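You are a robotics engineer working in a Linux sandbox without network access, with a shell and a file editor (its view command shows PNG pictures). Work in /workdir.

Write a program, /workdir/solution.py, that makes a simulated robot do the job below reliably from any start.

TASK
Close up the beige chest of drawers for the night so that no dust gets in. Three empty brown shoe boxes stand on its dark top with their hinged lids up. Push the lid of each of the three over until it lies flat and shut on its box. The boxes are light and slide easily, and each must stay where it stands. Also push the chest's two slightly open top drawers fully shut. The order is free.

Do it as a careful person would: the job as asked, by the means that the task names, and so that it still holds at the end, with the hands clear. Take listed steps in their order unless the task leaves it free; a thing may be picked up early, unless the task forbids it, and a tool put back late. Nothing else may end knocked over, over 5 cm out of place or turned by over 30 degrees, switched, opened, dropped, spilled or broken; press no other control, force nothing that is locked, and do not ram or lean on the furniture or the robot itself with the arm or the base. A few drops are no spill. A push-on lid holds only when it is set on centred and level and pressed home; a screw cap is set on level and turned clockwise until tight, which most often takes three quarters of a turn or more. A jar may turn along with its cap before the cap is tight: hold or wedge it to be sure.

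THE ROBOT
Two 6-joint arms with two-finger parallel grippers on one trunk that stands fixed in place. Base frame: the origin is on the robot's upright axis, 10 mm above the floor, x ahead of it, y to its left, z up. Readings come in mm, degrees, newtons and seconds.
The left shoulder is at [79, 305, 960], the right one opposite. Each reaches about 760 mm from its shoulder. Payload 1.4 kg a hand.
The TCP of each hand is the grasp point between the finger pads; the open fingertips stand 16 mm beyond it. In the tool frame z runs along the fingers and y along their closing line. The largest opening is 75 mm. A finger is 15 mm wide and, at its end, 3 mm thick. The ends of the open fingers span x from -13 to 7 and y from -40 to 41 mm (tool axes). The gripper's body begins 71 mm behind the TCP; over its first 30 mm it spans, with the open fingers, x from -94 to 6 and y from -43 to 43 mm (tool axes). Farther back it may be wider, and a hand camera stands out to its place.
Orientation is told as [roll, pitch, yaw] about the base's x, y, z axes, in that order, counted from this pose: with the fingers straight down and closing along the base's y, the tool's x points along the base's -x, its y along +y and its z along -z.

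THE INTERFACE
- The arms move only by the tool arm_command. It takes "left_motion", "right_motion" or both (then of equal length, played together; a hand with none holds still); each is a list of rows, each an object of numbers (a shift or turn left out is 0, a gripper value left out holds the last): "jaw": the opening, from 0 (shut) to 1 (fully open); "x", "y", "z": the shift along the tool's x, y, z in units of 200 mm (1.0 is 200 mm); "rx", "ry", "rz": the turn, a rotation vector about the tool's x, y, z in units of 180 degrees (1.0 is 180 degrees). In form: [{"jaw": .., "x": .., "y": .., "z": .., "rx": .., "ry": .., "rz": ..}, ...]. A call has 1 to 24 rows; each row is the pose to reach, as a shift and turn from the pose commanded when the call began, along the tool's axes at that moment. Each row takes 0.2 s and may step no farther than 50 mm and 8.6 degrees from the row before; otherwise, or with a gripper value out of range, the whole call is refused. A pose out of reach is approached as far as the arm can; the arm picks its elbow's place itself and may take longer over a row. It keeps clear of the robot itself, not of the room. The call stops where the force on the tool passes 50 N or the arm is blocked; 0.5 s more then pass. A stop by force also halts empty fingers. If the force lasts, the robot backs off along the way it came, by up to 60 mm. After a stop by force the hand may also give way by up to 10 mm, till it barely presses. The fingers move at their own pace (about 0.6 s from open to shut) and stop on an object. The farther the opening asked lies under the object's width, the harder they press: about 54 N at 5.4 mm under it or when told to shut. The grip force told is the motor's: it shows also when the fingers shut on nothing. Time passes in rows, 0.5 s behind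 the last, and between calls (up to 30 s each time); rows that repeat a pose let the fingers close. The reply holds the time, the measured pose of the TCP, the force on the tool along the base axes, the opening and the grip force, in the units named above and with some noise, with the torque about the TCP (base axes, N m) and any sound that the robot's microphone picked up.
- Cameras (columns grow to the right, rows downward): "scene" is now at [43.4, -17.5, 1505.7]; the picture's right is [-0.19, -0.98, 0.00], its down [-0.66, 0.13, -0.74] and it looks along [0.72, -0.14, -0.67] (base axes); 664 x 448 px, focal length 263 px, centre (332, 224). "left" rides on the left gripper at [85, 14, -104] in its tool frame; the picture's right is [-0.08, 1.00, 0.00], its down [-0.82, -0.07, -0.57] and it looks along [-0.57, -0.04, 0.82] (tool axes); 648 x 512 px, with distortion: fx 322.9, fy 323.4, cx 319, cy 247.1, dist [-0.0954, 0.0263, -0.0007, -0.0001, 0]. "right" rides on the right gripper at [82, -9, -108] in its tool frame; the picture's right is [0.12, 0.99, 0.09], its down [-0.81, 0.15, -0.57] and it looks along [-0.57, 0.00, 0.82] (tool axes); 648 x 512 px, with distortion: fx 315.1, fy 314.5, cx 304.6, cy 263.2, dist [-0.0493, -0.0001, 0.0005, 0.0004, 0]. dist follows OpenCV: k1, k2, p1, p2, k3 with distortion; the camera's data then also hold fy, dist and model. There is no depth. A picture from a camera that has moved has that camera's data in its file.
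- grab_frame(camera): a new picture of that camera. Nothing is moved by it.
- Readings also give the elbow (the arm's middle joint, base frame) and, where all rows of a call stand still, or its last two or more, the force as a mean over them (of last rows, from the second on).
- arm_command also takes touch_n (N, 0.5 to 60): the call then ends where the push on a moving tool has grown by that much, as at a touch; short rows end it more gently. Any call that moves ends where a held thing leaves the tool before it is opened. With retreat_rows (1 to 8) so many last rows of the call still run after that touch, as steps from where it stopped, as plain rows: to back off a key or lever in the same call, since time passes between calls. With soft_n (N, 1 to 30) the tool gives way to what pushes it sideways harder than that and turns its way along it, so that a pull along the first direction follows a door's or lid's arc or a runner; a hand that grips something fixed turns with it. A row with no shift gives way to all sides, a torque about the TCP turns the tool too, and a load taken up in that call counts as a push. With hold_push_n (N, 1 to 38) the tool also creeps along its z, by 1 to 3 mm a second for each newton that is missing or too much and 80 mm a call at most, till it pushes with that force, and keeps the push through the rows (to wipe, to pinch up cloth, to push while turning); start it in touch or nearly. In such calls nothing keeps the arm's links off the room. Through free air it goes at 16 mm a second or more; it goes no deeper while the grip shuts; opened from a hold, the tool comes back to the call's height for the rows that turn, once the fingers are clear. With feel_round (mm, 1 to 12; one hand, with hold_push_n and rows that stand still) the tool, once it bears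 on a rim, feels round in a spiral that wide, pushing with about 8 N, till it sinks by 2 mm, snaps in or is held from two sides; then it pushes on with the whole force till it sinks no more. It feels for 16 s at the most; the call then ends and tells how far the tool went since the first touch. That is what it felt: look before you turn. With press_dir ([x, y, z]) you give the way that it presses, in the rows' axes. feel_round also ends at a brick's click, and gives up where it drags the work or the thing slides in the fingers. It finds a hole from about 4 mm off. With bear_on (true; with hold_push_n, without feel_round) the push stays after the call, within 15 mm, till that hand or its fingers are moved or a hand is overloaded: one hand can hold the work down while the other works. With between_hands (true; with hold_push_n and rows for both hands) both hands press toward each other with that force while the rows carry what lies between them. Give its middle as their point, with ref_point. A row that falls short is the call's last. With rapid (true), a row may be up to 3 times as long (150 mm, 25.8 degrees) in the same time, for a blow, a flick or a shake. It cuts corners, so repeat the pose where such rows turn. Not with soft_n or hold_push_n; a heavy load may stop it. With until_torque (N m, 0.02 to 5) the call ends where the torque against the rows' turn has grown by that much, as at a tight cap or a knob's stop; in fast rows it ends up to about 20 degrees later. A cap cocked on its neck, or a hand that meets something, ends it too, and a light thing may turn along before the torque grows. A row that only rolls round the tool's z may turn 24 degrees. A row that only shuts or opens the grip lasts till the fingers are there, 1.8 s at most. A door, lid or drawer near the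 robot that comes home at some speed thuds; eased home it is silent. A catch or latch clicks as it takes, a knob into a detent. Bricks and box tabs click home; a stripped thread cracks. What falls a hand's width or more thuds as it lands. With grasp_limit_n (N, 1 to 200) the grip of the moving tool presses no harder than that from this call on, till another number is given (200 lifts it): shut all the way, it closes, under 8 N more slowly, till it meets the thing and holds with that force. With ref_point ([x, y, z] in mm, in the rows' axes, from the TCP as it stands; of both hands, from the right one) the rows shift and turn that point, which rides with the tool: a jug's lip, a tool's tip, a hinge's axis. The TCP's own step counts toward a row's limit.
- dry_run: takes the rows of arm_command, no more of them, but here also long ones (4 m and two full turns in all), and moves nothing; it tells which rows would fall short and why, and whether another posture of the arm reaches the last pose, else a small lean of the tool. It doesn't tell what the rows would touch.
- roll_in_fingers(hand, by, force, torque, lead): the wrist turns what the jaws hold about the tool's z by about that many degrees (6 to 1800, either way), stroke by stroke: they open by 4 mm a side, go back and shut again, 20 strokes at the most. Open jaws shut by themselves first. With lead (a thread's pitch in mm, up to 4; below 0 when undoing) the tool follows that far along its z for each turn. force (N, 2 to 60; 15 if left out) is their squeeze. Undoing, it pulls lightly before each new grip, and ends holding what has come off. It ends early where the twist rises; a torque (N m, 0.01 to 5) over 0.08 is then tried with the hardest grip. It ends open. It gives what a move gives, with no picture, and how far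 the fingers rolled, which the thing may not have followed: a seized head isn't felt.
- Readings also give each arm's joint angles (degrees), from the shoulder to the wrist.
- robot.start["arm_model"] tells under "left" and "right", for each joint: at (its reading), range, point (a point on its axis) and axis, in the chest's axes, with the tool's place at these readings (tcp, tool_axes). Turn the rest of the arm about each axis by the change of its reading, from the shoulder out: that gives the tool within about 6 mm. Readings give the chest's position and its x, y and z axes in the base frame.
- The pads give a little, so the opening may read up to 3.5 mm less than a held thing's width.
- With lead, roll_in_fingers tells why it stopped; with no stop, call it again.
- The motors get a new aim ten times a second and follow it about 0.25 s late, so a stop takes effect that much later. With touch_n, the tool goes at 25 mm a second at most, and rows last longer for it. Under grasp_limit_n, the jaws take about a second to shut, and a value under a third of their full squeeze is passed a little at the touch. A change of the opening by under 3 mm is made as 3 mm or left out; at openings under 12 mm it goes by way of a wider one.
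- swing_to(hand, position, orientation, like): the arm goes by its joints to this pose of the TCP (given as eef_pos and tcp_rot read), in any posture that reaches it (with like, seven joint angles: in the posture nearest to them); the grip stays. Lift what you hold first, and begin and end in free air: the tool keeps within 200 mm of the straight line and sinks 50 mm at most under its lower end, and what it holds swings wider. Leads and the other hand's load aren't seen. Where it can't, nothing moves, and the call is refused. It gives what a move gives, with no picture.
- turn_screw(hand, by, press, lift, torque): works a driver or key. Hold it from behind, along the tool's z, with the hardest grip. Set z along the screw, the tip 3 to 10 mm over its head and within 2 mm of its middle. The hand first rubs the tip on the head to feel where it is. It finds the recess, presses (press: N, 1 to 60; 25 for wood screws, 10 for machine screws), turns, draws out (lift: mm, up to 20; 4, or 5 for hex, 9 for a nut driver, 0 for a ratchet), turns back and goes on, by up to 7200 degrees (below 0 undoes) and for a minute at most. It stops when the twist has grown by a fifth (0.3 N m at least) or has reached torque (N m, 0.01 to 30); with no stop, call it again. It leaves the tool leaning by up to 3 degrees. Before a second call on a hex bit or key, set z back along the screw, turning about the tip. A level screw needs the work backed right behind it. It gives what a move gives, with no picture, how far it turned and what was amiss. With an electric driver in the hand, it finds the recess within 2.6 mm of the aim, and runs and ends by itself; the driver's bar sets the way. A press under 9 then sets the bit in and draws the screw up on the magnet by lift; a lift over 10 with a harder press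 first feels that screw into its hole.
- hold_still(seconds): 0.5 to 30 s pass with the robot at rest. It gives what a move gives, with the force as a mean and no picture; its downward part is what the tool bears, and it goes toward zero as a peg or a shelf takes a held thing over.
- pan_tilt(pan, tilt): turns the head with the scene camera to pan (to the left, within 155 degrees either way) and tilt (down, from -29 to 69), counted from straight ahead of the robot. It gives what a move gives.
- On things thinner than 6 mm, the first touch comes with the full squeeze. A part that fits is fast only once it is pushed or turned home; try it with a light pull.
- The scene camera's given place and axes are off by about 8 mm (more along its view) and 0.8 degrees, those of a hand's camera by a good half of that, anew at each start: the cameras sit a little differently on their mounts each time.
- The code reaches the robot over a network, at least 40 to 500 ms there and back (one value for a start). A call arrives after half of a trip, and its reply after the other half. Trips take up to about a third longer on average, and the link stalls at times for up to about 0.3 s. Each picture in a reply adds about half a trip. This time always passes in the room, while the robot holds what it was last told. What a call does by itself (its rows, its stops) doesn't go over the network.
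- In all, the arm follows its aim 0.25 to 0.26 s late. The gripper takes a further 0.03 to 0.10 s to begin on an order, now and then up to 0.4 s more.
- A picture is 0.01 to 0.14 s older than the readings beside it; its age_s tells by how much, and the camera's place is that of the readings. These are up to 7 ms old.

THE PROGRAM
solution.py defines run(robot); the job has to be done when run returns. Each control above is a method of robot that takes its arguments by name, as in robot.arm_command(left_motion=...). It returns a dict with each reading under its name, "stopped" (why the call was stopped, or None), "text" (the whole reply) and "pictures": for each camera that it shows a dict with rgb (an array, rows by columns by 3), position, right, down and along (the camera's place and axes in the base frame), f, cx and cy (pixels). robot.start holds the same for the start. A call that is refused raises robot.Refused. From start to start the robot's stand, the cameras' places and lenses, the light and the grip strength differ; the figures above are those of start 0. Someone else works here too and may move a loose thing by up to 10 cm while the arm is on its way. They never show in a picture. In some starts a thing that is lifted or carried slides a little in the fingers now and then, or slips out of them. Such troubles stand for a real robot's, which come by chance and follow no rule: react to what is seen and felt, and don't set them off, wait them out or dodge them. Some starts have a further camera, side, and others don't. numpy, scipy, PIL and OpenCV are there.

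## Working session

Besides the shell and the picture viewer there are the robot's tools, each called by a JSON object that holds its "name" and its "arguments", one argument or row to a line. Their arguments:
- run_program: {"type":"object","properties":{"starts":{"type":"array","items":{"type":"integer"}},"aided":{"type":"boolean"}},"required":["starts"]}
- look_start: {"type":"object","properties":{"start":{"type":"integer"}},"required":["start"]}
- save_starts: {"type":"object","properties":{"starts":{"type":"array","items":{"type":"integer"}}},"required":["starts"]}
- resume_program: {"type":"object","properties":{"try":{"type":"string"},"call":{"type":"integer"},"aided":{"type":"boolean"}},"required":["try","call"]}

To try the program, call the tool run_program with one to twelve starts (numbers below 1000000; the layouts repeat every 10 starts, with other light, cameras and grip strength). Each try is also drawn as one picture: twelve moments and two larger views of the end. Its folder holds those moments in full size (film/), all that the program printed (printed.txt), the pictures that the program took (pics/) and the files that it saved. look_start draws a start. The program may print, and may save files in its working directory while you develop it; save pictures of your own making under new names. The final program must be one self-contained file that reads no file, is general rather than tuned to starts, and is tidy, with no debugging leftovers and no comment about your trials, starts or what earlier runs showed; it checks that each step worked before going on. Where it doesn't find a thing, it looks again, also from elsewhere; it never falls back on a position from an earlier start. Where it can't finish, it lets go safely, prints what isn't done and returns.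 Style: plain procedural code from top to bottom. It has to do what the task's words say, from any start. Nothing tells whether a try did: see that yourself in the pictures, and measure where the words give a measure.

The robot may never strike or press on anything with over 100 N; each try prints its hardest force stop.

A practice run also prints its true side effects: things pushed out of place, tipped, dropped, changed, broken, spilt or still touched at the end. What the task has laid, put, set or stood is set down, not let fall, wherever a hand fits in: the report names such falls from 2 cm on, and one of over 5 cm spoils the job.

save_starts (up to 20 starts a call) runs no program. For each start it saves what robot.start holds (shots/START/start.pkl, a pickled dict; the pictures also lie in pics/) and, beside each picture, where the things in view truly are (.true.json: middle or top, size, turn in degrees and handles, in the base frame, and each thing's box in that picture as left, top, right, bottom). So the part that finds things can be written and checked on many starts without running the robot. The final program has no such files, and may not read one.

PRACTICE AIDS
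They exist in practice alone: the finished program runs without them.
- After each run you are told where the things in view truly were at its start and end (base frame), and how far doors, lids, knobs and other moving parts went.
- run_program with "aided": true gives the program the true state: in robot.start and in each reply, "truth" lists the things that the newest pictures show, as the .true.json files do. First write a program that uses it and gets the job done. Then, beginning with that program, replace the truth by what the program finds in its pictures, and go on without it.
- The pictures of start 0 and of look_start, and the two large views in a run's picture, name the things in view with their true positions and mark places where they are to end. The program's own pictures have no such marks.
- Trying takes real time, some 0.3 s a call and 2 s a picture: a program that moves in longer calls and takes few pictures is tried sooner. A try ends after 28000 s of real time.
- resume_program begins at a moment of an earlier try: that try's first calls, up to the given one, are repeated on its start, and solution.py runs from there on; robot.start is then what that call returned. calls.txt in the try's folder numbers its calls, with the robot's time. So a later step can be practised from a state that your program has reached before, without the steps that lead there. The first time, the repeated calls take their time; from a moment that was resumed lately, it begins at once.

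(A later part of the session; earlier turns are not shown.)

```bash
cd /workdir/dev; cat a_geom.py b_model.py c_arm.py d_plan.py
```

```text
"""Shut the chest's two top drawers and the lids of the three shoe boxes on it.

The head camera finds the chest and the boxes by fitting their outlines to its picture. A fingertip pushes
each drawer home. Each lid is pushed over with its edge loose between the fingers, then pressed down flat.
After every step the arms go aside and everything is measured anew; what is still open is tried again.
Lengths are in mm, angles in degrees and forces in newtons.
"""
import copy
import itertools

import cv2
import numpy as np
from scipy.spatial.transform import Rotation

# ---------------------------------------------------------------- geometry

UP = np.array([0.0, 0.0, 1.0])


def turn(axis, degrees):
    """Rotation matrices about base axis 0, 1 or 2, one for each angle given."""
    angle = np.radians(degrees)
    i, j = (axis + 1) % 3, (axis + 2) % 3
    m = np.zeros(np.shape(angle) + (3, 3))
    m[..., axis, axis] = 1
    m[..., i, i] = m[..., j, j] = np.cos(angle)
    m[..., j, i] = np.sin(angle)
    m[..., i, j] = -np.sin(angle)
    return m


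def unit(v):
    return v / np.maximum(np.linalg.norm(v, axis=-1, keepdims=True), 1e-9)


def block(origin, axes, low, high):
    """A cuboid as (middle, axes, half sizes), from two of its corners in the given frame."""
    low, high = np.asarray(low, float), np.asarray(high, float)
    return origin + axes @ (low + high) / 2, axes, np.abs(high - low) / 2


def distance_to(solid, points):
    """Signed distance of points from a cuboid."""
    middle, axes, half = solid
    over = np.abs((points - middle) @ axes) - half
    outside = np.maximum(over, 0)
    deepest = np.maximum(np.maximum(over[..., 0], over[..., 1]), over[..., 2])
    return np.sqrt(np.einsum("...i,...i", outside, outside)) + np.minimum(deepest, 0)


# ---------------------------------------------------------------- the chest and the boxes
#
# The scene is a dict. "chest" holds x, y (on its front, between the two open drawers), yaw and the
# workplace's scale. "drawers" holds how far each of the two stands out, from the left. Each of "boxes"
# holds x, y, yaw, lid angle, height, size factor and the side that its lid falls to (1 left, -1 right).
# "tilt" holds how far the head camera was found to be rolled and pitched from its given axes, and "tipped"
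# the box whose lid has been between the fingers since the last full look, if any.
# The measures below are proportions: all are multiplied by the scale that the camera finds.

X, Y, YAW = 0, 1, 2
SCALE = 3
ANGLE, HEIGHT, SIZE, FALLS = 3, 4, 5, 6

FLOOR = -10.0
CHEST_HEIGHT, CHEST_DEPTH, CHEST_LEFT, CHEST_RIGHT, TOP_SHEET = 1000.0, 950.0, 507.0, -996.0, 5.0
DRAWER_WIDTH, DRAWER_HEIGHT, DRAWER_TOP, DRAWER_BOARD, DRAWER_GAP = 488.0, 222.7, -30.0, 18.5, 2.0
HANDLE_LEVEL, HANDLE_OUT, HANDLE_HALF = -131.0, 29.0, 64.0
BOX_LENGTH, BOX_WIDTH, HINGE_RISE, CARD = 300.0, 201.0, 2.0, 2.5
LID_WIDTH, LID_INSET, LID_BACK, FLAP, FLAP_INSET, FLAP_CARD = 205.0, -1.5, 0.3, 51.0, 1.0, 1.5


def chest_frame(chest):
    """Origin on the top's front edge; x into the chest, y to the left."""
    top = FLOOR + CHEST_HEIGHT * chest[..., SCALE]
    return np.stack([chest[..., X], chest[..., Y], top], -1), turn(2, chest[..., YAW])


def box_frames(chest, box):
    """The hinge's near end, the box's axes (along, across, up), the lid's (along, out, its back) and the scale."""
    size = chest[SCALE] * box[..., SIZE]
    axes = turn(2, box[..., YAW])
    axes[..., 1] *= box[..., FALLS, None]
    level = chest_frame(chest)[0][2] + (box[..., HEIGHT] + HINGE_RISE) * size
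    middle = np.stack([box[..., X], box[..., Y], level], -1)
    hinge = middle - axes @ [BOX_LENGTH / 2, BOX_WIDTH / 2, 0] * size[..., None]
    return hinge, axes, axes @ turn(0, box[..., ANGLE]), size


def with_angle(box, angle):
    box = box.copy()
    box[ANGLE] = angle
    return box


def box_solids(chest, box):
    """Body, lid and flap."""
    hinge, axes, lid, size = box_frames(chest, box)
    corners = size * np.array([[[0, 0, -box[HEIGHT] - HINGE_RISE], [BOX_LENGTH, BOX_WIDTH, -CARD]],
                               [[LID_INSET, 0, LID_BACK - CARD], [BOX_LENGTH - LID_INSET, LID_WIDTH, LID_BACK]],
                               [[FLAP_INSET, LID_WIDTH - FLAP_CARD, -FLAP], [BOX_LENGTH - FLAP_INSET, LID_WIDTH, 0]]])
    return [block(hinge, frame, *pair) for frame, pair in zip((axes, lid, lid), corners)]


def drawer_middle(index):
    return DRAWER_WIDTH * (0.5 - index)


def drawer_solids(chest, index, out):
    """A top drawer that stands out so far, and its handle."""
    origin, axes = chest_frame(chest)
    s = chest[SCALE]
    front = origin + axes @ [-out, drawer_middle(index) * s, 0]
    return [block(front, axes, np.array([0, -DRAWER_WIDTH / 2, DRAWER_TOP - DRAWER_HEIGHT]) * s,
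                  np.array([400, DRAWER_WIDTH / 2, DRAWER_TOP]) * s),
            block(front, axes, np.array([-HANDLE_OUT - 6, -HANDLE_HALF - 6, HANDLE_LEVEL - 6]) * s,
                  np.array([0, HANDLE_HALF + 6, HANDLE_LEVEL + 6]) * s)]


def chest_solids(chest):
    """The carcass, and the room taken by the handles of the lower drawers."""
    corners = np.array([[[0, CHEST_RIGHT, -CHEST_HEIGHT], [CHEST_DEPTH, CHEST_LEFT, 0]],
                        [[-HANDLE_OUT, CHEST_RIGHT, -CHEST_HEIGHT], [0, CHEST_LEFT, HANDLE_LEVEL - DRAWER_HEIGHT]]])
    return [block(*chest_frame(chest), *pair) for pair in corners * chest[SCALE]]


def clutter_solids(scene):
    """The room over the top beside and behind the boxes, where other things may stand."""
    origin, axes = chest_frame(scene["chest"])
    s = scene["chest"][SCALE]
    across = [(np.r_[box[:2], 0] - origin) @ axes[:, 1] for box in scene["boxes"]]
    beside = min(across, default=CHEST_LEFT + 200) - BOX_WIDTH / 2 * s - 45
    return [block(origin, axes, [20, CHEST_RIGHT * s, 0], [CHEST_DEPTH * s, beside, 290 * s]),
            block(origin, axes, [390 * s, CHEST_RIGHT * s, 0], [CHEST_DEPTH * s, CHEST_LEFT * s, 290 * s])]


def scene_solids(scene, boxes=True, without_drawer=None):
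    chest = scene["chest"]
    solids = chest_solids(chest) + clutter_solids(scene)
    for index, out in enumerate([*scene["drawers"], 0]):
        if index != without_drawer:
            solids += drawer_solids(chest, index, out)
    if boxes:
        solids += [solid for box in scene["boxes"] for solid in box_solids(chest, box)]
    return solids


# ---------------------------------------------------------------- the arms
#
# An arm is a dict: its "name", its "side" (1 left, -1 right), the hand's pose last commanded ("aim"), the fingers'
# opening ("gap") and how far the hand was seen to lie from its command ("error"): a shift of the whole arm and a
# turn about the wrist, both in the base axes.

FINGERS_DOWN = np.diag([-1.0, 1.0, -1.0])
FINGERS_AHEAD = turn(1, 90.0)
UPPER_ARM = 264.0
FOREARM = np.array([245.0, 0.0, 60.0])
WRIST_LINK = 74.0
WRIST_TO_TCP = np.array([44.0, 0.0, 166.3])
JOINT_LOW = np.array([-140.0, -88.0, 2.0, -88.0, -88.0, -118.0])
JOINT_HIGH = np.array([140.0, 118.0, 175.0, 88.0, 88.0, 118.0])
STRAIGHTEST_ELBOW = 30.0
TIP = np.array([-3.0, 0.0, 10.0])
TIP_RADIUS = 7.0

# Balls (x, y, z, radius in the tool frame) that cover the shut fingers, and the hand with its camera.
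FINGER_BALLS = np.array([[*TIP, TIP_RADIUS], [-6, 0, -8, 10], [-10, 0, -28, 15], [-28, 0, -32, 12],
                         [-16, 0, -52, 23], [-45, 0, -56, 22]])
HAND_BALLS = np.array([[-72, 0, -72, 22], [-18, 24, -88, 28], [-18, -24, -88, 28], [-70, 24, -88, 28],
                       [-70, -24, -88, 28], [-44, 0, -125, 34], [-80, 0, -115, 24], [-44, 0, -166, 38],
                       [15, 0, -125, 15], [50, 0, -122, 17], [93, 0, -118, 26]])
TOOL_BALLS = np.vstack([FINGER_BALLS, HAND_BALLS])
BALL_RADII = np.r_[TOOL_BALLS[:, 3], 44, 44, 38, 38, 38, 48, 38, 38, 38]
FINGERS = slice(0, len(FINGER_BALLS))
TOOL = slice(0, len(TOOL_BALLS))
BEHIND_FINGERS = slice(len(FINGER_BALLS), None)
TRUNK = [block(np.zeros(3), np.eye(3), [-70, -410, 850], [152, 410, 893]),
         block(np.zeros(3), np.eye(3), [-70, -28, 890], [-12, 28, 1500]),
         block(np.zeros(3), np.eye(3), [-130, -110, 1440], [70, 110, 1620])]


def shoulder_axis(arm):
    return np.array([60.0, 300.0 * arm["side"], 960.0]) + arm["error"][:3]


def rest_joints(arm):
    """The arm turned out to its side, clear of the work and of the head camera's view."""
    return np.array([88.0 * arm["side"], -10.0, 105.0, 70.0, 0.0, 0.0])


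def forward(arm, q):
    """TCP, tool axes and the middles of the arm's balls, for joint angles q (..., 6)."""
    q = np.moveaxis(np.asarray(q, float), -1, 0)
    axes = turn(2, q[0])
    shoulder = shoulder_axis(arm) + axes[..., 0] * 20
    axes = axes @ turn(1, q[1])
    elbow = shoulder + axes[..., 2] * UPPER_ARM
    axes = axes @ turn(1, q[2] - 90)
    forearm = [elbow + axes @ [x, 0, 55] for x in (180, 115, 50)]
    bend = elbow + axes @ FOREARM
    axes = axes @ turn(1, q[3])
    wrist = bend + axes[..., 0] * WRIST_LINK
    links = [wrist + axes[..., 2] * 55, bend, *forearm]
    links += [shoulder + (elbow - shoulder) * t for t in (1, 0.75, 0.5, 0.25)]
    axes = axes @ turn(2, q[4]) @ turn(0, q[5]) @ FINGERS_AHEAD
    tcp = wrist + axes @ WRIST_TO_TCP
    tool = tcp[..., None, :] + TOOL_BALLS[:, :3] @ np.swapaxes(axes, -1, -2)
    return tcp, axes, np.concatenate([tool, np.stack(links, -2)], -2)


def inverse(arm, tcp, axes):
    """Elbow-up joint angles for TCP poses. A pose out of reach gives a straight elbow."""
    wrist = tcp - axes @ WRIST_TO_TCP - shoulder_axis(arm)
    swing = np.arctan2(wrist[..., 1], wrist[..., 0])
    m = turn(2, -np.degrees(swing)) @ axes @ FINGERS_AHEAD.T
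    pitch = np.arctan2(-m[..., 2, 0], m[..., 0, 0])
    out = np.hypot(wrist[..., 0], wrist[..., 1]) - 20 - WRIST_LINK * np.cos(pitch)
    high = wrist[..., 2] + WRIST_LINK * np.sin(pitch)
    a, b, c = UPPER_ARM, np.linalg.norm(FOREARM), np.hypot(out, high)
    lift = np.arctan2(out, high) - np.arccos(np.clip((a * a + c * c - b * b) / (2 * a * c), -1, 1))
    elbow = np.arccos(np.clip((c * c - a * a - b * b) / (2 * a * b), -1, 1)) + np.arctan2(FOREARM[2], FOREARM[0])
    return np.degrees(np.stack([swing, lift, elbow, pitch - lift - elbow + np.pi / 2,
                                np.arcsin(np.clip(m[..., 1, 0], -1, 1)),
                                np.arctan2(-m[..., 1, 2], m[..., 1, 1])], -1))


def joint_room(q):
    """Degrees left to the nearest joint end, to a stretched elbow or to the wrist lying over the shoulder."""
    lift, fore, pitch = np.radians([q[..., 1], q[..., 1] + q[..., 2] - 90, q[..., 1:4].sum(-1) - 90])
    wrist_out = (20 + UPPER_ARM * np.sin(lift) + FOREARM[0] * np.cos(fore) + FOREARM[2] * np.sin(fore)
                 + WRIST_LINK * np.cos(pitch))
    ends = np.minimum(q - JOINT_LOW, JOINT_HIGH - q).min(-1)
    return np.minimum(ends, np.minimum(q[..., 2] - STRAIGHTEST_ELBOW, (wrist_out - 70) / 4))


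def room_to(solids, balls, part=slice(None)):
    """The least gap between that part of the arm and any of the solids."""
    room = np.full(balls.shape[:-2], 1000.0)
    for solid in solids:
        room = np.minimum(room, (distance_to(solid, balls[..., part, :]) - BALL_RADII[part]).min(-1))
    return room


def room_to_self(arm, balls):
    """The least gap to the robot's own body and to the space behind its back."""
    foot = block(shoulder_axis(arm), np.eye(3), [-42, -42, -70], [48, 42, 35])
    apart = np.linalg.norm(balls[..., TOOL, None, :] - balls[..., None, -3:, :], axis=-1)
    upper_arm = (apart - BALL_RADII[TOOL, None] - BALL_RADII[-3:]).min((-1, -2))
    behind = (balls[..., 0] - BALL_RADII).min(-1) + 215
    trunk = room_to(TRUNK, balls - arm["error"][:3], slice(0, -1))
    return np.min([trunk, room_to([foot], balls, TOOL), upper_arm, behind], 0)


def joint_line(a, b, step):
    count = int(np.abs(b - a).max() / step) + 1
    return a + (b - a) * np.linspace(0, 1, count + 1)[:, None]


def plan_way(arm, start, goal, solids, clearance=40):
    """Joint waypoints from start to goal that keep clear of the solids, or None.

    Two trees of free moves are grown at random from the two ends till they meet.
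    """
    def room(q):
        balls = forward(arm, q)[2]
        return np.min([room_to(solids, balls), room_to_self(arm, balls) + 20, joint_room(q) * 10], 0)

    start_room, goal_room = room(start), room(goal)

    def farthest(a, b):
        q = joint_line(a, b, 2.0)
        wanted = np.minimum(start_room - 3 + 0.5 * np.abs(q - start).max(-1),
                            goal_room - 3 + 0.5 * np.abs(q - goal).max(-1))
        free = room(q) >= np.minimum(wanted, clearance)
        return b if free.all() else q[max(free.argmin() - 2, 0)]

    random = np.random.default_rng(0)
    trees = [[start]], [[goal]]
    for scatter in np.r_[0, np.linspace(5, 45, 600)]:
        target = start + (goal - start) * random.random() + scatter * random.normal(size=6)
        for tree in trees[::random.choice([1, -1])]:
            branch = min(tree, key=lambda branch: np.linalg.norm(branch[-1] - target))
            target = farthest(branch[-1], target)
            tree.append(branch + [target])
        if trees[0][-1][-1] is trees[1][-1][-1]:
            way, ahead = [start], trees[0][-1][1:] + trees[1][-1][::-1]
            while ahead:
                reach = max([0] + [k for k, node in enumerate(ahead) if farthest(way[-1], node) is node])
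                way, ahead = way + [ahead[reach]], ahead[reach + 1:]
            return way
    return plan_way(arm, start, goal, solids, clearance / 2) if clearance > 20 else None


# Hand attitudes that a stroke may use: yaw, downward pitch and roll from fingers straight ahead.
ATTITUDES = np.stack(np.meshgrid(np.arange(-70.0, 71, 10), np.arange(-20.0, 61, 8), np.arange(-100.0, 101, 20),
                                 indexing="ij"), -1)
ATTITUDE_AXES = turn(2, ATTITUDES[..., 0]) @ turn(1, ATTITUDES[..., 1]) @ turn(0, ATTITUDES[..., 2]) @ FINGERS_AHEAD


def shortfall(value, wanted, least):
    """0 where value is as large as wanted, 1 at the least allowed, infinite below that."""
    return np.where(value < least, np.inf, (np.maximum(wanted - value, 0) / (wanted - least)) ** 2)


def attitude_costs(arm, station):
    """How poorly each attitude suits one station of a stroke.

    A station holds the fingertip's place (tip), solids to keep well clear of (avoid), solids that only
    the fingers may come close to (near) and, for a firm push, its direction (push).
    """
    q = inverse(arm, station["tip"] - ATTITUDE_AXES @ TIP, ATTITUDE_AXES)
    cost = shortfall(joint_room(q), 25, 5)
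    ok = np.isfinite(cost)
    balls = forward(arm, q[ok])[2]
    tip_room = min(room_to(station["near"], station["tip"][None], slice(0, 1)), 4)
    more = (shortfall(room_to_self(arm, balls), 35, 10)
            + shortfall(room_to(station["avoid"], balls), 40, 10)
            + 2 * shortfall(room_to(station["near"], balls, BEHIND_FINGERS), 30, 8)
            + shortfall(room_to(station["near"], balls, slice(1, FINGERS.stop)) - tip_room, 0, -12))
    if "push" in station:
        lever = np.cross(station["tip"] - balls[:, len(TOOL_BALLS) + 1], station["push"])
        more += (np.linalg.norm(lever, axis=-1) / 150) ** 2
    cost[ok] += more
    return cost + 0.05 * (ATTITUDES[..., 2] / 100) ** 2


def plan_stroke(arm, stations):
    """The best run of attitudes along the stations, as (cost, TCP poses); the cost is infinite if none fits."""
    grid = ATTITUDES.shape[:3]
    shifts = np.array(list(np.ndindex(3, 3, 3))) - 1
    total, came_from = attitude_costs(arm, stations[0]), []
    for station in stations[1:]:
        if not np.isfinite(total).any():
            break
        padded = np.pad(total, 1, constant_values=np.inf)
        options = np.array([padded[tuple(slice(1 + d, 1 + d + n) for d, n in zip(shift, grid))]
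                            + np.abs(shift) @ [0.15, 0.1, 0.3] for shift in shifts])
        came_from.append(options.argmin(0))
        total = options.min(0) + attitude_costs(arm, station)
    if not np.isfinite(total).any():
        return np.inf, None
    chosen = [np.unravel_index(total.argmin(), grid)]
    for choice in reversed(came_from):
        chosen.insert(0, tuple(chosen[0] + shifts[choice[chosen[0]]]))
    return total.min(), [(s["tip"] - ATTITUDE_AXES[c] @ TIP, ATTITUDE_AXES[c]) for s, c in zip(stations, chosen)]


JOINT_STIFFNESS = np.array([80.0, 80.0, 80.0, 12.0, 12.0, 10.0])


def pressing(arm, pose, force):
    """The pose to command so that the soft arm, with its fingertip held up at `pose`, presses with this force."""
    q = inverse(arm, *pose)
    tcp, axes, _ = forward(arm, q + np.vstack([np.zeros(6), 0.01 * np.eye(6)]))
    tip = tcp + axes @ TIP
    torque = (tip[1:] - tip[0]) @ force / np.radians(0.01) / 1000
    return forward(arm, q + np.degrees(torque / JOINT_STIFFNESS))[:2]


# ---------------------------------------------------------------- planning the pushes
#
# A hinge can be stiffer than the light box's hold on the top, so a push from one side would slide the box.
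# Instead the lid's edge is taken loosely between the fingers, as in a fork, and pushed over by rolling the
# hand round the hinge. Once the lid is low, a fingertip presses it shut from above.

FORK_RADIUS, FORK_DEPTH, FORK_CLEAR = 125.0, 45.0, -38.0
FORK_LEAD, FORK_END = 6.0, 30.0
FORK_MIDDLE = np.array([-16.0, 0.0, 16.0 - FORK_DEPTH])


def fork_pose(chest, box, depth, slant, lead=0.0, behind=0.0, radius=FORK_RADIUS):
    """The hand with its fingers `depth` past the lid's near edge, `radius` from its hinge and so far `behind` it.

    The fingers point towards the hinge by `slant`, and the hand is rolled ahead of the lid by `lead`.
    """
    hinge, _, lid, _ = box_frames(chest, box)
    along, outward, _ = (lid @ turn(0, -lead) @ turn(2, -slant)).T
    tool = np.stack([-outward, np.cross(outward, along), along], 1)
    return hinge + lid @ [depth - FORK_DEPTH, radius, behind - CARD / 2] - tool @ FORK_MIDDLE, tool


def poses_cost(arm, poses, solids):
    """How cramped the worst of these poses is; infinite if one is not feasible."""
    q = inverse(arm, *map(np.array, zip(*poses)))
    balls = forward(arm, q)[2]
    return np.max(shortfall(joint_room(q), 25, 3) + shortfall(room_to_self(arm, balls), 35, 8)
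                  + shortfall(room_to(solids, balls, BEHIND_FINGERS), 25, 3))


def best_slant(scene, index, arm):
    """The slant with which this arm tips a lid most easily, as (cost, slant); the cost is infinite if it cannot."""
    chest, box, others = scene["chest"], scene["boxes"][index], scene_solids(without_box(scene, index))
    steps = [(box[ANGLE], FORK_CLEAR, 0), (box[ANGLE], FORK_DEPTH, 0), (FORK_END, FORK_CLEAR, 0)]
    steps += [(angle, FORK_DEPTH, FORK_LEAD) for angle in np.linspace(box[ANGLE], FORK_END, 5)]
    choices = []
    for slant in (0, 10, -10, -20):
        poses = [fork_pose(chest, with_angle(box, angle), depth, slant, lead) for angle, depth, lead in steps]
        choices.append((poses_cost(arm, poses, others) + abs(slant) / 100, slant))
    return min(choices)


def plan_fork(scene, index, arms):
    """The arms that can tip a lid over, each with a pose from which its camera sees the box. The best come first."""
    plans = []
    for arm in arms:
        cost = best_slant(scene, index, arm)[0]
        for slant, depth in itertools.product((20, 30, 10, 0), (-85, -65, -50)):
            viewpoint = fork_pose(scene["chest"], scene["boxes"][index], depth, slant)
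            poor_view = abs(slant - 20) / 25 + (depth + 85) / 200
            plans.append((arm, viewpoint, cost + poses_cost(arm, [viewpoint], scene_solids(scene)) + poor_view))
    return [plan[:2] for plan in sorted(plans, key=lambda plan: plan[-1]) if np.isfinite(plan[-1])]


def press_stations(scene, index, depth):
    """The fingertip's way straight down on a low lid, over the box's middle line and `depth` from its near end."""
    chest, box = scene["chest"], scene["boxes"][index]
    hinge, axes, _, size = box_frames(chest, box)
    others = [solid for other in without_box(scene, index)["boxes"] for solid in box_solids(chest, other)]
    across, start = BOX_WIDTH / 2 * size, box[ANGLE]
    return [{"tip": hinge + axes @ [depth, across, across * np.tan(np.radians(angle)) + TIP_RADIUS + above],
             "avoid": scene_solids(scene, boxes=False), "near": others + box_solids(chest, with_angle(box, angle))}
            for angle, above in ((start, 55), (start, 1), (start / 2, 1), (0, 1))]


def drawer_stations(scene, index, aside):
    """The fingertip's way to push a drawer shut, above its handle and so far aside from its middle."""
    chest, out = scene["chest"], scene["drawers"][index]
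    origin, axes = chest_frame(chest)
    spot = origin + axes @ [0, drawer_middle(index) + aside, -80] * chest[SCALE]
    body, *avoid = scene_solids(scene, without_drawer=index)
    return [{"tip": spot - axes[:, 0] * (ahead + TIP_RADIUS), "avoid": avoid, "push": axes[:, 0],
             "near": [body] + drawer_solids(chest, index, min(ahead, out))} for ahead in (out + 35, out, out / 2, 0)]
```

```bash
cd /workdir/dev; cat f_match.py g_find.py
```

```text
# ---------------------------------------------------------------- matching outlines to pictures
#
# An outline is an array of straight lines (..., line, end, xyz) with one kind for each line:
# the first five kinds lie on edges in the picture, the others across patches of a colour.
# A border has its light or brown side on its left.

EDGE, DARK_LINE, LIGHT_LINE, LIGHT_BORDER, BROWN_BORDER, BEIGE, DARK, BROWN, NOT_BROWN = range(9)
DIRECTIONS = 12


def edge_masks(smooth, clear):
    """For each direction, the clear pixels on an edge that runs about that way."""
    dx, dy = [(1000 * cv2.Sobel(smooth, cv2.CV_32F, *order)).astype(np.int16) for order in ((1, 0), (0, 1))]
    edges = clear & (cv2.Canny(dx, dy, 80, 160, L2gradient=True) > 0)
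    doubled = ((dx + 1j * dy) ** 2).sum(-1)
    doubled = np.angle(cv2.GaussianBlur(doubled.real, (0, 0), 1) + 1j * cv2.GaussianBlur(doubled.imag, (0, 0), 1))
    return [edges & (np.cos(doubled - 2 * np.pi * k / DIRECTIONS) < -0.87) for k in range(DIRECTIONS)]


def make_view(picture, covers=()):
    """A picture's camera and colours, and each pixel's distance to edges of each direction and to each colour.

    `covers` are the corners of convex things before the lens; the pixels behind them are left out.
    """
    view = {"place": np.array(picture["position"], float),
            "axes": np.array([picture["right"], picture["down"], picture["along"]], float).T,
            "focal": np.array([picture["f"], picture.get("fy", picture["f"])]),
            "centre": np.array([picture["cx"], picture["cy"]]),
            "dist": picture.get("dist")}
    clear = np.pad(np.ones(np.subtract(picture["rgb"].shape[:2], 6), np.uint8), 3)
    for corners in covers:
        cv2.fillConvexPoly(clear, cv2.convexHull(project(view, corners).astype(np.int32)), 0)
    rgb = np.log(cv2.GaussianBlur(picture["rgb"].astype(np.float32), (0, 0), 0.7) + 60)
    red, green, blue = np.moveaxis(rgb, -1, 0)
    light = rgb.mean(-1)
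    colours = np.dstack([light, cv2.GaussianBlur(np.dstack([2 * (red - green), green - blue]), (0, 0), 0.8)])
    smooth = cv2.GaussianBlur(colours, (0, 0), 0.7)
    pale = smooth[light >= np.percentile(light, 70)]
    white = [np.median(pale[:, 0]), *np.percentile(pale[:, 1:], 25, 0)]
    brightness, redness, yellowness = np.moveaxis(smooth - white, -1, 0)
    brown = (redness > 0.14) & (yellowness > -0.06)
    beige = (brightness > -0.3) & (yellowness > -0.1) & ~brown
    masks = edge_masks(smooth, clear > 0) + [beige, brightness < -0.35, brown, ~brown]
    return {**view, "clear": clear > 0,
            "colours": np.dstack([colours, np.clip(redness / 0.26, 0, 1)]).astype(np.float32),
            "distances": np.array([cv2.distanceTransform((~mask).astype(np.uint8), cv2.DIST_L2, 3) for mask in masks])}


def shifted(view, error, pivot):
    """The view with its camera moved by error[:3] (mm) and turned about a pivot by error[3:] (degrees, base axes)."""
    twist = Rotation.from_rotvec(error[..., 3:], degrees=True).as_matrix()
    return {**view, "place": pivot + twist @ (view["place"] - pivot) + error[..., :3], "axes": twist @ view["axes"]}


def project(view, points):
    """Pixels of points (..., point, xyz)."""
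    rays = (points - view["place"][..., None, :]) @ view["axes"]
    flat = rays[..., :2] / np.maximum(rays[..., 2:], 1)
    if view["dist"] is not None:
        k1, k2, p1, p2, k3 = view["dist"]
        r2 = np.minimum((flat ** 2).sum(-1, keepdims=True), 3)
        flat = flat * (1 + r2 * (k1 + r2 * (k2 + r2 * k3)) + 2 * flat @ [[p2], [p1]]) + r2 * [p2, p1]
    return flat * view["focal"] + view["centre"]


def cells(view, pixels):
    """The nearest rows and columns within the picture."""
    height, width = view["clear"].shape
    whole = np.rint(pixels).astype(int)
    return np.clip(whole[..., 1], 0, height - 1), np.clip(whole[..., 0], 0, width - 1)


def in_sight(view, points, solids):
    """Which points lie in the picture and behind none of the solids."""
    seen = view["clear"][cells(view, project(view, points))]
    starts = points + 5 * unit(view["place"] - points)
    for middle, axes, half in solids:
        way = (view["place"] - starts) @ axes + 1e-9
        cuts = [(sign * np.maximum(half - 1.5, 0.1) - (starts - middle) @ axes) / way for sign in (-1, 1)]
        seen &= np.maximum(np.minimum(*cuts).max(-1), 0) > np.minimum(np.maximum(*cuts).min(-1), 1)
    return seen


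def layers(run, kinds):
    """Which of a view's distance maps belongs to each line, from its run in the picture and its kind."""
    direction = np.rint(np.arctan2(run[..., 1], run[..., 0]) / np.pi * DIRECTIONS).astype(int) % DIRECTIONS
    return np.where(kinds < BEIGE, direction, DIRECTIONS + kinds - BEIGE)


def misfit(view, lines, kinds, reach, unseen=0.7):
    """How far outlines are from what the picture shows: 0 if right on it, 1 if `reach` pixels off, else `unseen`."""
    first, last = [project(view, lines[..., end, :]).astype(np.float32) for end in (0, 1)]
    layer, costs = layers(last - first, kinds), []
    for share in (0.1, 0.3, 0.5, 0.7, 0.9):
        row, column = cells(view, first + share * (last - first))
        off = np.minimum(view["distances"][layer, row, column] / reach, 1)
        costs.append(np.where(view["clear"][row, column], off, unseen).mean(-1))
    return np.mean(costs, 0)


def search(cost, low, high, count, reach):
    """Ten parameter sets between low and high with a low cost(parameters, reach), by ever narrower random draws."""
    random = np.random.default_rng(0)
    low, high = np.array(low, float), np.array(high, float)
    tries = random.uniform(low, high, (count, len(low)))
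    best = tries[np.argsort(np.hstack([cost(part, reach) for part in np.split(tries, count // 1000)]))[:count // 200]]
    step = 0.4 * (high - low) / count ** (1 / np.count_nonzero(high - low))
    for narrow in np.geomspace(1, 0.2, 12):
        tries = np.clip(best + step * narrow * random.normal(size=(24, *best.shape)), low, high)
        tries[0] = best
        costs = cost(tries.reshape(-1, len(low)), reach * narrow).reshape(tries.shape[:2])
        best = tries[costs.argmin(0), np.arange(len(best))][np.argsort(costs.min(0))[:max(len(best) * 3 // 4, 10)]]
    return best[:10]


def colours_at(view, pixels):
    return cv2.remap(view["colours"], pixels.astype(np.float32), None, cv2.INTER_CUBIC, borderMode=cv2.BORDER_REPLICATE)


def nearest_edges(view, pixels, normals, kinds, reach):
    """How far along its normal the best edge of its kind lies from each pixel, and how distinct that is (0 to 1)."""
    steps = np.arange(-reach - 3, reach + 3.1, 0.25)
    across = pixels[:, None] + steps[:, None] * normals[:, None]
    beside = normals[:, None, ::-1] * [1, -1]
    profile = np.mean([colours_at(view, across + k * beside) for k in range(-2, 3)], 0)
    change = profile[:, 16:-8] - profile[:, 8:-16]
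    contrast = np.linalg.norm(change[..., :3], axis=-1)
    sides = np.array([profile[:, :-24, 0], profile[:, 24:, 0]]) - profile[:, 12:-12, 0]
    response = np.choose(kinds[:, None], [contrast, 2 * sides.min(0), -2 * sides.max(0), change[..., 0] / 2,
                                          3 * contrast * change[..., 3]])
    peaks = (response[:, 1:-1] >= response[:, :-2]) & (response[:, 1:-1] > response[:, 2:])
    strength = peaks * np.tanh(np.maximum(response[:, 1:-1] - 0.02, 0) / 0.1)
    steps = steps[13:-13]
    best = (strength * np.exp(-0.7 * (steps / reach) ** 2)).argmax(1)
    return steps[best], strength[np.arange(len(best)), best]


def samples(view, lines, solids):
    """Spots in sight, a few pixels apart, on the lines: their lines' numbers, the weights of its ends and its run."""
    run = project(view, lines[:, 1]) - project(view, lines[:, 0])
    counts = np.clip(np.linalg.norm(run, axis=-1) / 4, 2, 60).astype(int)
    which = np.repeat(np.arange(len(lines)), counts)
    share = np.hstack([(np.arange(count) + 0.5) / count for count in counts])
    weights = np.stack([1 - share, share], -1)[..., None]
    seen = in_sight(view, (lines[which] * weights).sum(1), solids)
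    return which[seen], weights[seen], run[which[seen]]


def refine(model, guess, spread, reach, expected=None):
    """Adjust parameters, known within `spread` of the expected or guessed ones, till the outline lies on the edges.

    model(parameters) gives a view, lines, their kinds and the solids that may hide them.
    """
    values, spread = np.array(guess, float), np.array(spread, float)
    expected = values if expected is None else expected
    for window in np.geomspace(reach, 2, 6).round():
        view, lines, kinds, solids = model(values)
        on_edges = kinds < BEIGE
        which, weights, run = samples(view, lines[on_edges], solids)
        if len(which) < 10:
            break
        nearby = map(model, np.vstack([values, values + 0.01 * np.diag(spread)]))
        pixels, *nudged = [project(v, (ends[on_edges][which] * weights).sum(1)) for v, ends, _, _ in nearby]
        normals = unit(run[:, ::-1] * [1, -1])
        slopes = ((nudged - pixels) * normals).sum(-1) / 0.01
        offsets, strength = nearest_edges(view, pixels, normals, kinds[on_edges][which], window)
        step = np.zeros(len(values))
        for _ in range(6):
            weighted = slopes * strength / (1 + ((offsets - step @ slopes) / (0.5 * window)) ** 2) ** 2
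            step = np.linalg.solve(weighted @ slopes.T + np.eye(len(step)),
                                   weighted @ offsets - (values - expected) / np.maximum(spread, 1e-9))
        values = values + step * spread
    return values


def evidence(view, lines, kinds, solids):
    """How much in the picture speaks for an outline, less what speaks against it, and the share that is borne out."""
    which, weights, run = samples(view, lines, solids)
    row, column = cells(view, project(view, (lines[which] * weights).sum(1)))
    borne_out = view["distances"][layers(run, kinds[which]), row, column] < 2.5
    spots = np.unique((row // 5 * 1000 + column // 5)[borne_out & (kinds[which] < BEIGE)])
    return len(spots) - np.count_nonzero(~borne_out), np.count_nonzero(borne_out) / max(len(which), 60)


# ---------------------------------------------------------------- finding the chest and the boxes

BOX_COUNT = 3
AJAR = 28.0
WELL_SEEN = 0.76


def outline(rows):
    """Lines and kinds from rows of a kind and the corners that its lines join."""
    lines = [(kind, pair) for kind, *corners in rows for pair in zip(corners, corners[1:])]
    return np.array([pair for _, pair in lines], float), np.array([kind for kind, _ in lines])


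def handle_row(column, row):
    y, z = drawer_middle(column), HANDLE_LEVEL - row * DRAWER_HEIGHT
    return LIGHT_LINE, (-HANDLE_OUT, y - HANDLE_HALF + 12, z), (-HANDLE_OUT, y + HANDLE_HALF - 12, z)


def carcass_outline():
    low, lowest = DRAWER_TOP - DRAWER_HEIGHT, DRAWER_TOP - 4 * DRAWER_HEIGHT
    return outline([(LIGHT_BORDER, *[(0, y, -TOP_SHEET) for y in np.linspace(CHEST_RIGHT, CHEST_LEFT, 5)]),
                    *[(EDGE, (0, y, -TOP_SHEET), (0, y, low), (0, y, lowest)) for y in (CHEST_LEFT, CHEST_RIGHT)],
                    *[(DARK_LINE, (0, y, low), (0, y, lowest)) for y in (DRAWER_WIDTH - 1, 0, -DRAWER_WIDTH)],
                    *[handle_row(column, row) for column in range(3) for row in range(1, 4)], handle_row(2, 0),
                    (DARK, (8, CHEST_LEFT, 0), (8, -DRAWER_WIDTH, 0), (60, CHEST_RIGHT, 0)),
                    (BEIGE, (0, CHEST_LEFT, -15), (0, 0, -15), (0, CHEST_RIGHT, -15))])


def drawer_outline(index, ajar):
    left, right = drawer_middle(index) + np.array([1, -1]) * (DRAWER_WIDTH / 2 - DRAWER_GAP)
    rows = [handle_row(index, 0), (BEIGE, (0, left, -70), (0, right, -70))]
    if ajar:
        rows += [(kind, *[(DRAWER_BOARD + behind, y, DRAWER_TOP) for y in np.linspace(right, left, 3)])
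                 for kind, behind in ((LIGHT_BORDER, 0), (DARK, 8))]
    if ajar and index == 0:
        rows += [(EDGE, (0, left, DRAWER_TOP), (0, left, DRAWER_TOP - DRAWER_HEIGHT))]
    if index == 1:
        rows += [(DARK_LINE, (0, 0, DRAWER_TOP), (0, 0, DRAWER_TOP - DRAWER_HEIGHT))]
    return outline(rows)


def placed(lines, origin, axes, scale):
    points = lines.reshape(*lines.shape[:-3], -1, 3) @ np.swapaxes(axes * scale[..., None, None], -1, -2)
    return points.reshape(*points.shape[:-2], -1, 2, 3) + origin[..., None, None, :]


def chest_lines(chest, drawers, ajar):
    origin, axes = chest_frame(chest)
    parts = [carcass_outline()] + [drawer_outline(index, ajar[index]) for index in range(2)]
    origins = [origin] + [origin - axes[..., 0] * drawers[..., index, None] for index in range(2)]
    lines = [placed(part[0], at, axes, chest[..., SCALE]) for part, at in zip(parts, origins)]
    return np.concatenate(lines, -3), np.hstack([part[1] for part in parts])


def box_lines(chest, box):
    hinge, axes, lid, size = box_frames(chest, box)
    a, b, w, r, f = 0, BOX_LENGTH, BOX_WIDTH, LID_WIDTH, -FLAP
    corners = [(a, 0), (a, w), (b, w), (b, 0), (a, 0)]
    body = outline([(EDGE, *[(*corner, -1) for corner in corners]),
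                    (EDGE, *[(*corner, 0) for corner in corners[:4]]),
                    *[(EDGE, (*corner, -1), (*corner, 0)) for corner in corners[:4]],
                    (BROWN, (a, 15, -0.85), (a, 15, -0.1), (a, w - 15, -0.1), (a, w - 15, -0.85)),
                    (BROWN, (a, w - 15, 0), (b - 15, w - 15, 0), (b - 15, 0, 0)),
                    (NOT_BROWN, (-12, 0, -1), (-12, w, -1))])
    a, b = LID_INSET, BOX_LENGTH - LID_INSET
    top = outline([(EDGE, (a, 0, 0), (a, r, 0), (b, r, 0), (b, 0, 0)), (DARK_LINE, (a, 0, -1), (b, 0, -1)),
                   (EDGE, (a, r, 0), (FLAP_INSET, r, f + 8)), (EDGE, (b, r, 0), (BOX_LENGTH - FLAP_INSET, r, f + 8)),
                   (EDGE, (a + 15, r, f), (b - 15, r, f)),
                   (BROWN, (15, 0, 0), (15, r, 0), (b, r / 2, 0)), (BROWN, (a, r, f / 2), (b, r, f / 2))])
    stretch = np.where([False, False, True], box[..., HEIGHT, None, None], 1)
    lines = [placed(body[0], hinge - HINGE_RISE * UP, axes * stretch, size), placed(top[0], hinge, lid, size)]
    return np.concatenate(lines, -3), np.r_[body[1], top[1]]


def borders(view, solids):
    """The cuboids' edges. Those that bound a cuboid as the camera sees it run anticlockwise and are brown borders."""
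    lines, kinds = [], []
    for middle, axes, half in solids:
        eye = (view["place"] - middle) @ axes
        for k, a, b in itertools.product(range(3), (-1, 1), (-1, 1)):
            i, j = (k + 1) % 3, (k + 2) % 3
            first, second = a * eye[i] > half[i], b * eye[j] > half[j]
            centre = middle + a * half[i] * axes[:, i] + b * half[j] * axes[:, j]
            run = np.cross(a * axes[:, i], b * axes[:, j]) * half[k] * (1 if first else -1)
            lines.append([centre - run, centre + run])
            kinds.append(BROWN if first == second else BROWN_BORDER)
    return np.array(lines), np.array(kinds)


def hiding_solids(scene):
    chest = scene["chest"]
    return ([drawer_solids(chest, index, out)[0] for index, out in enumerate(scene["drawers"])]
            + [solid for box in scene["boxes"] for solid in box_solids(chest, box)] + TRUNK[:1])


def levelled(view, tilt):
    """The head camera's view, set right for its tilt on its mount: a roll and a pitch."""
    right = view["axes"][:, 0]
    return shifted(view, np.r_[0, 0, 0, tilt @ [np.cross(UP, right), right]], view["place"])


def fit_chest(view, scene):
    """Measure the chest and its drawers finely. Returns the share of the outline borne out.

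    The scale and the camera's tilt are measured too, but are left alone once boxes have been sized by them.
    """
    ajar, solids = scene["drawers"] > AJAR, hiding_solids(scene)

    def model(p):
        return levelled(view, p[4:6]), *chest_lines(p[:4], p[6:], ajar), solids

    spread, reach = ([5, 5, 0.5, 0, 0, 0], 4) if scene["boxes"] else ([50, 50, 5, 0.05, 0.5, 0.5], 8)
    values = refine(model, [*scene["chest"], *scene["tilt"], *scene["drawers"]], [*spread, 30, 30], reach)
    scene.update(chest=values[:4], tilt=values[4:6], drawers=values[6:])
    return evidence(*model(values))[1]


def find_drawers(view, scene):
    """Set roughly how far each drawer stands out: by the dark gap behind its front, or else by its white handle."""
    origin, axes = chest_frame(scene["chest"])

    def light(index, outs, behind, level, half_length):
        strip = np.linspace([behind, -half_length, level], [behind, half_length, level], 30)
        strip = origin + scene["chest"][SCALE] * (strip + [0, drawer_middle(index), 0]) @ axes.T
        return np.median(colours_at(view, project(view, strip - outs[:, None, None] * axes[:, 0]))[..., 0], 1)

    for index in range(2):
        outs = np.arange(AJAR, 200.0)
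        rail = light(index, np.zeros(1), 0, DRAWER_TOP / 2, 180)
        gap = light(index, outs, DRAWER_BOARD, DRAWER_TOP, 180) < rail - 0.3
        if gap[0]:
            scene["drawers"][index] = outs[gap.argmin()]
        else:
            scene["drawers"][index] = light(index, np.arange(AJAR + 8.0), -HANDLE_OUT, HANDLE_LEVEL, 45).argmax()


def find_chest(view):
    """A scene with the chest alone, or None if the picture does not show it."""
    def cost(p, reach):
        return misfit(view, *chest_lines(p[:, :4], p[:, [4, 4]], [True, True]), reach)

    best = search(cost, [260, -550, -22, 0.9, 30], [680, 550, 22, 1.1, 100], 100000, 20)[0]
    scene = {"chest": best[:4], "tilt": np.zeros(2), "drawers": best[[4, 4]], "boxes": []}
    return scene if fit_chest(view, scene) > WELL_SEEN else None


def without_box(scene, index):
    return {**scene, "boxes": scene["boxes"][:index] + scene["boxes"][index + 1:]}


def fit_box(view, chest, guesses, solids, spread=(15, 15, 4, 6, 0, 0, 0)):
    """Of the guesses, each measured finely, the box with the most evidence, and the share of it that is borne out."""
    def model(box):
        return view, *box_lines(chest, box), solids + box_solids(chest, box)

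    fits = [refine(model, guess, spread, 5) for guess in guesses]
    best = max(fits, key=lambda box: evidence(*model(box)))
    return best, evidence(*model(best))[1]


def likely_boxes(view, scene, low, high, count):
    """Boxes within these limits that suit the picture, stand on the top and are clear of the scene's boxes."""
    origin, axes = chest_frame(scene["chest"])

    def cost(boxes, reach):
        overhangs = (boxes[:, :2] - origin[:2]) @ axes[:2, 0] < 40
        taken = sum(np.linalg.norm(boxes[:, :2] - other[:2], axis=-1) < 0.85 * BOX_WIDTH for other in scene["boxes"])
        return misfit(view, *box_lines(scene["chest"], boxes), reach) + taken + overhangs

    return list(search(cost, low, high, count, 14))


def find_boxes(view, scene):
    """Fill the scene with the open boxes on the chest, from left to right. False unless all are clearly seen."""
    chest, spread = scene["chest"], (15, 15, 4, 6, 6, 0.01, 0)
    low = [chest[X] + 40, chest[Y] - 600, chest[YAW] - 25, 50, 104, 1]
    high = [chest[X] + 320, chest[Y] + 450, chest[YAW] + 25, 125, 128, 1]
    scene["boxes"] = []
    for _ in range(BOX_COUNT):
        guesses = [box for falls in (1, -1) for box in likely_boxes(view, scene, [*low, falls], [*high, falls], 60000)]
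        scene["boxes"].append(fit_box(view, chest, guesses, hiding_solids(scene), spread)[0])
    fits = [fit_box(view, chest, [box], hiding_solids(without_box(scene, index)), spread)
            for index, box in enumerate(scene["boxes"])]
    scene["boxes"] = sorted((box for box, _ in fits), key=lambda box: -box[Y])
    return all(matched > WELL_SEEN for _, matched in fits)


def find_box_again(view, scene, index, swing):
    """Measure a box anew; it may have been moved, and its lid turned by up to `swing`. False if not clearly seen."""
    chest, box, rest = scene["chest"], scene["boxes"][index], without_box(scene, index)
    play = np.array([110, 110, 20, 0, 0, 0, 0])
    angles = np.linspace(max(box[ANGLE] - swing, 0), box[ANGLE] + swing, 3)
    guesses = [box, with_angle(box, angles[0])]
    for low, high in zip(angles, angles[1:]):
        guesses += likely_boxes(view, rest, with_angle(box - play, low), with_angle(box + play, high), 12000)[:5]
    found, matched = fit_box(view, chest, guesses, hiding_solids(rest))
    if matched > WELL_SEEN:
        scene["boxes"][index] = found
    return matched > WELL_SEEN


def find_boxes_again(view, scene):
    """An open box's rim looks much like a shut lid, so only a lid that was just tipped is sought at all angles."""
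    tipped = scene.pop("tipped", None)
    return all([find_box_again(view, scene, index, 100 if index == tipped else 40) for index in range(BOX_COUNT)])


def locate_camera(view, scene, index, spread):
    """A hand camera's view, known within `spread` (mm, degrees), set right by one box and its neighbours.

    None if that box is not clearly seen.
    """
    chest, box = scene["chest"], scene["boxes"][index]
    hinge, _, lid, _ = box_frames(chest, box)
    solids, outlines = hiding_solids(scene), [box_lines(chest, each) for each in scene["boxes"]]
    lines, kinds = map(np.concatenate, zip(*outlines))
    seen = sum(in_sight(view, spots, solids) for spots in np.linspace(lines[:, 0], lines[:, 1], 7)[1:-1]) > 1
    if np.count_nonzero(seen) < 4:
        return None

    def moved(error):
        return shifted(view, error, hinge + lid @ [50, LID_WIDTH / 2, 0])

    def whole(error):
        return moved(error), lines, kinds, solids

    def lid_alone(error):
        return moved(error), *borders(moved(error), box_solids(chest, box)[1:]), solids

    spread = np.repeat(spread, 3)
    guesses = search(lambda errors, reach: misfit(moved(errors), lines[seen], kinds[seen], reach, 0.3),
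                     -3 * spread, 3 * spread, 60000, 10 + spread[0])
    fits = [refine(whole, guess, spread, 10, np.zeros(6)) for guess in guesses]
    best = max(fits, key=lambda error: evidence(*whole(error)))
    if evidence(moved(best), *outlines[index], solids)[1] <= WELL_SEEN:
        return None
    return moved(refine(lid_alone, best, np.repeat([2, 0.5], 3), 10))
```

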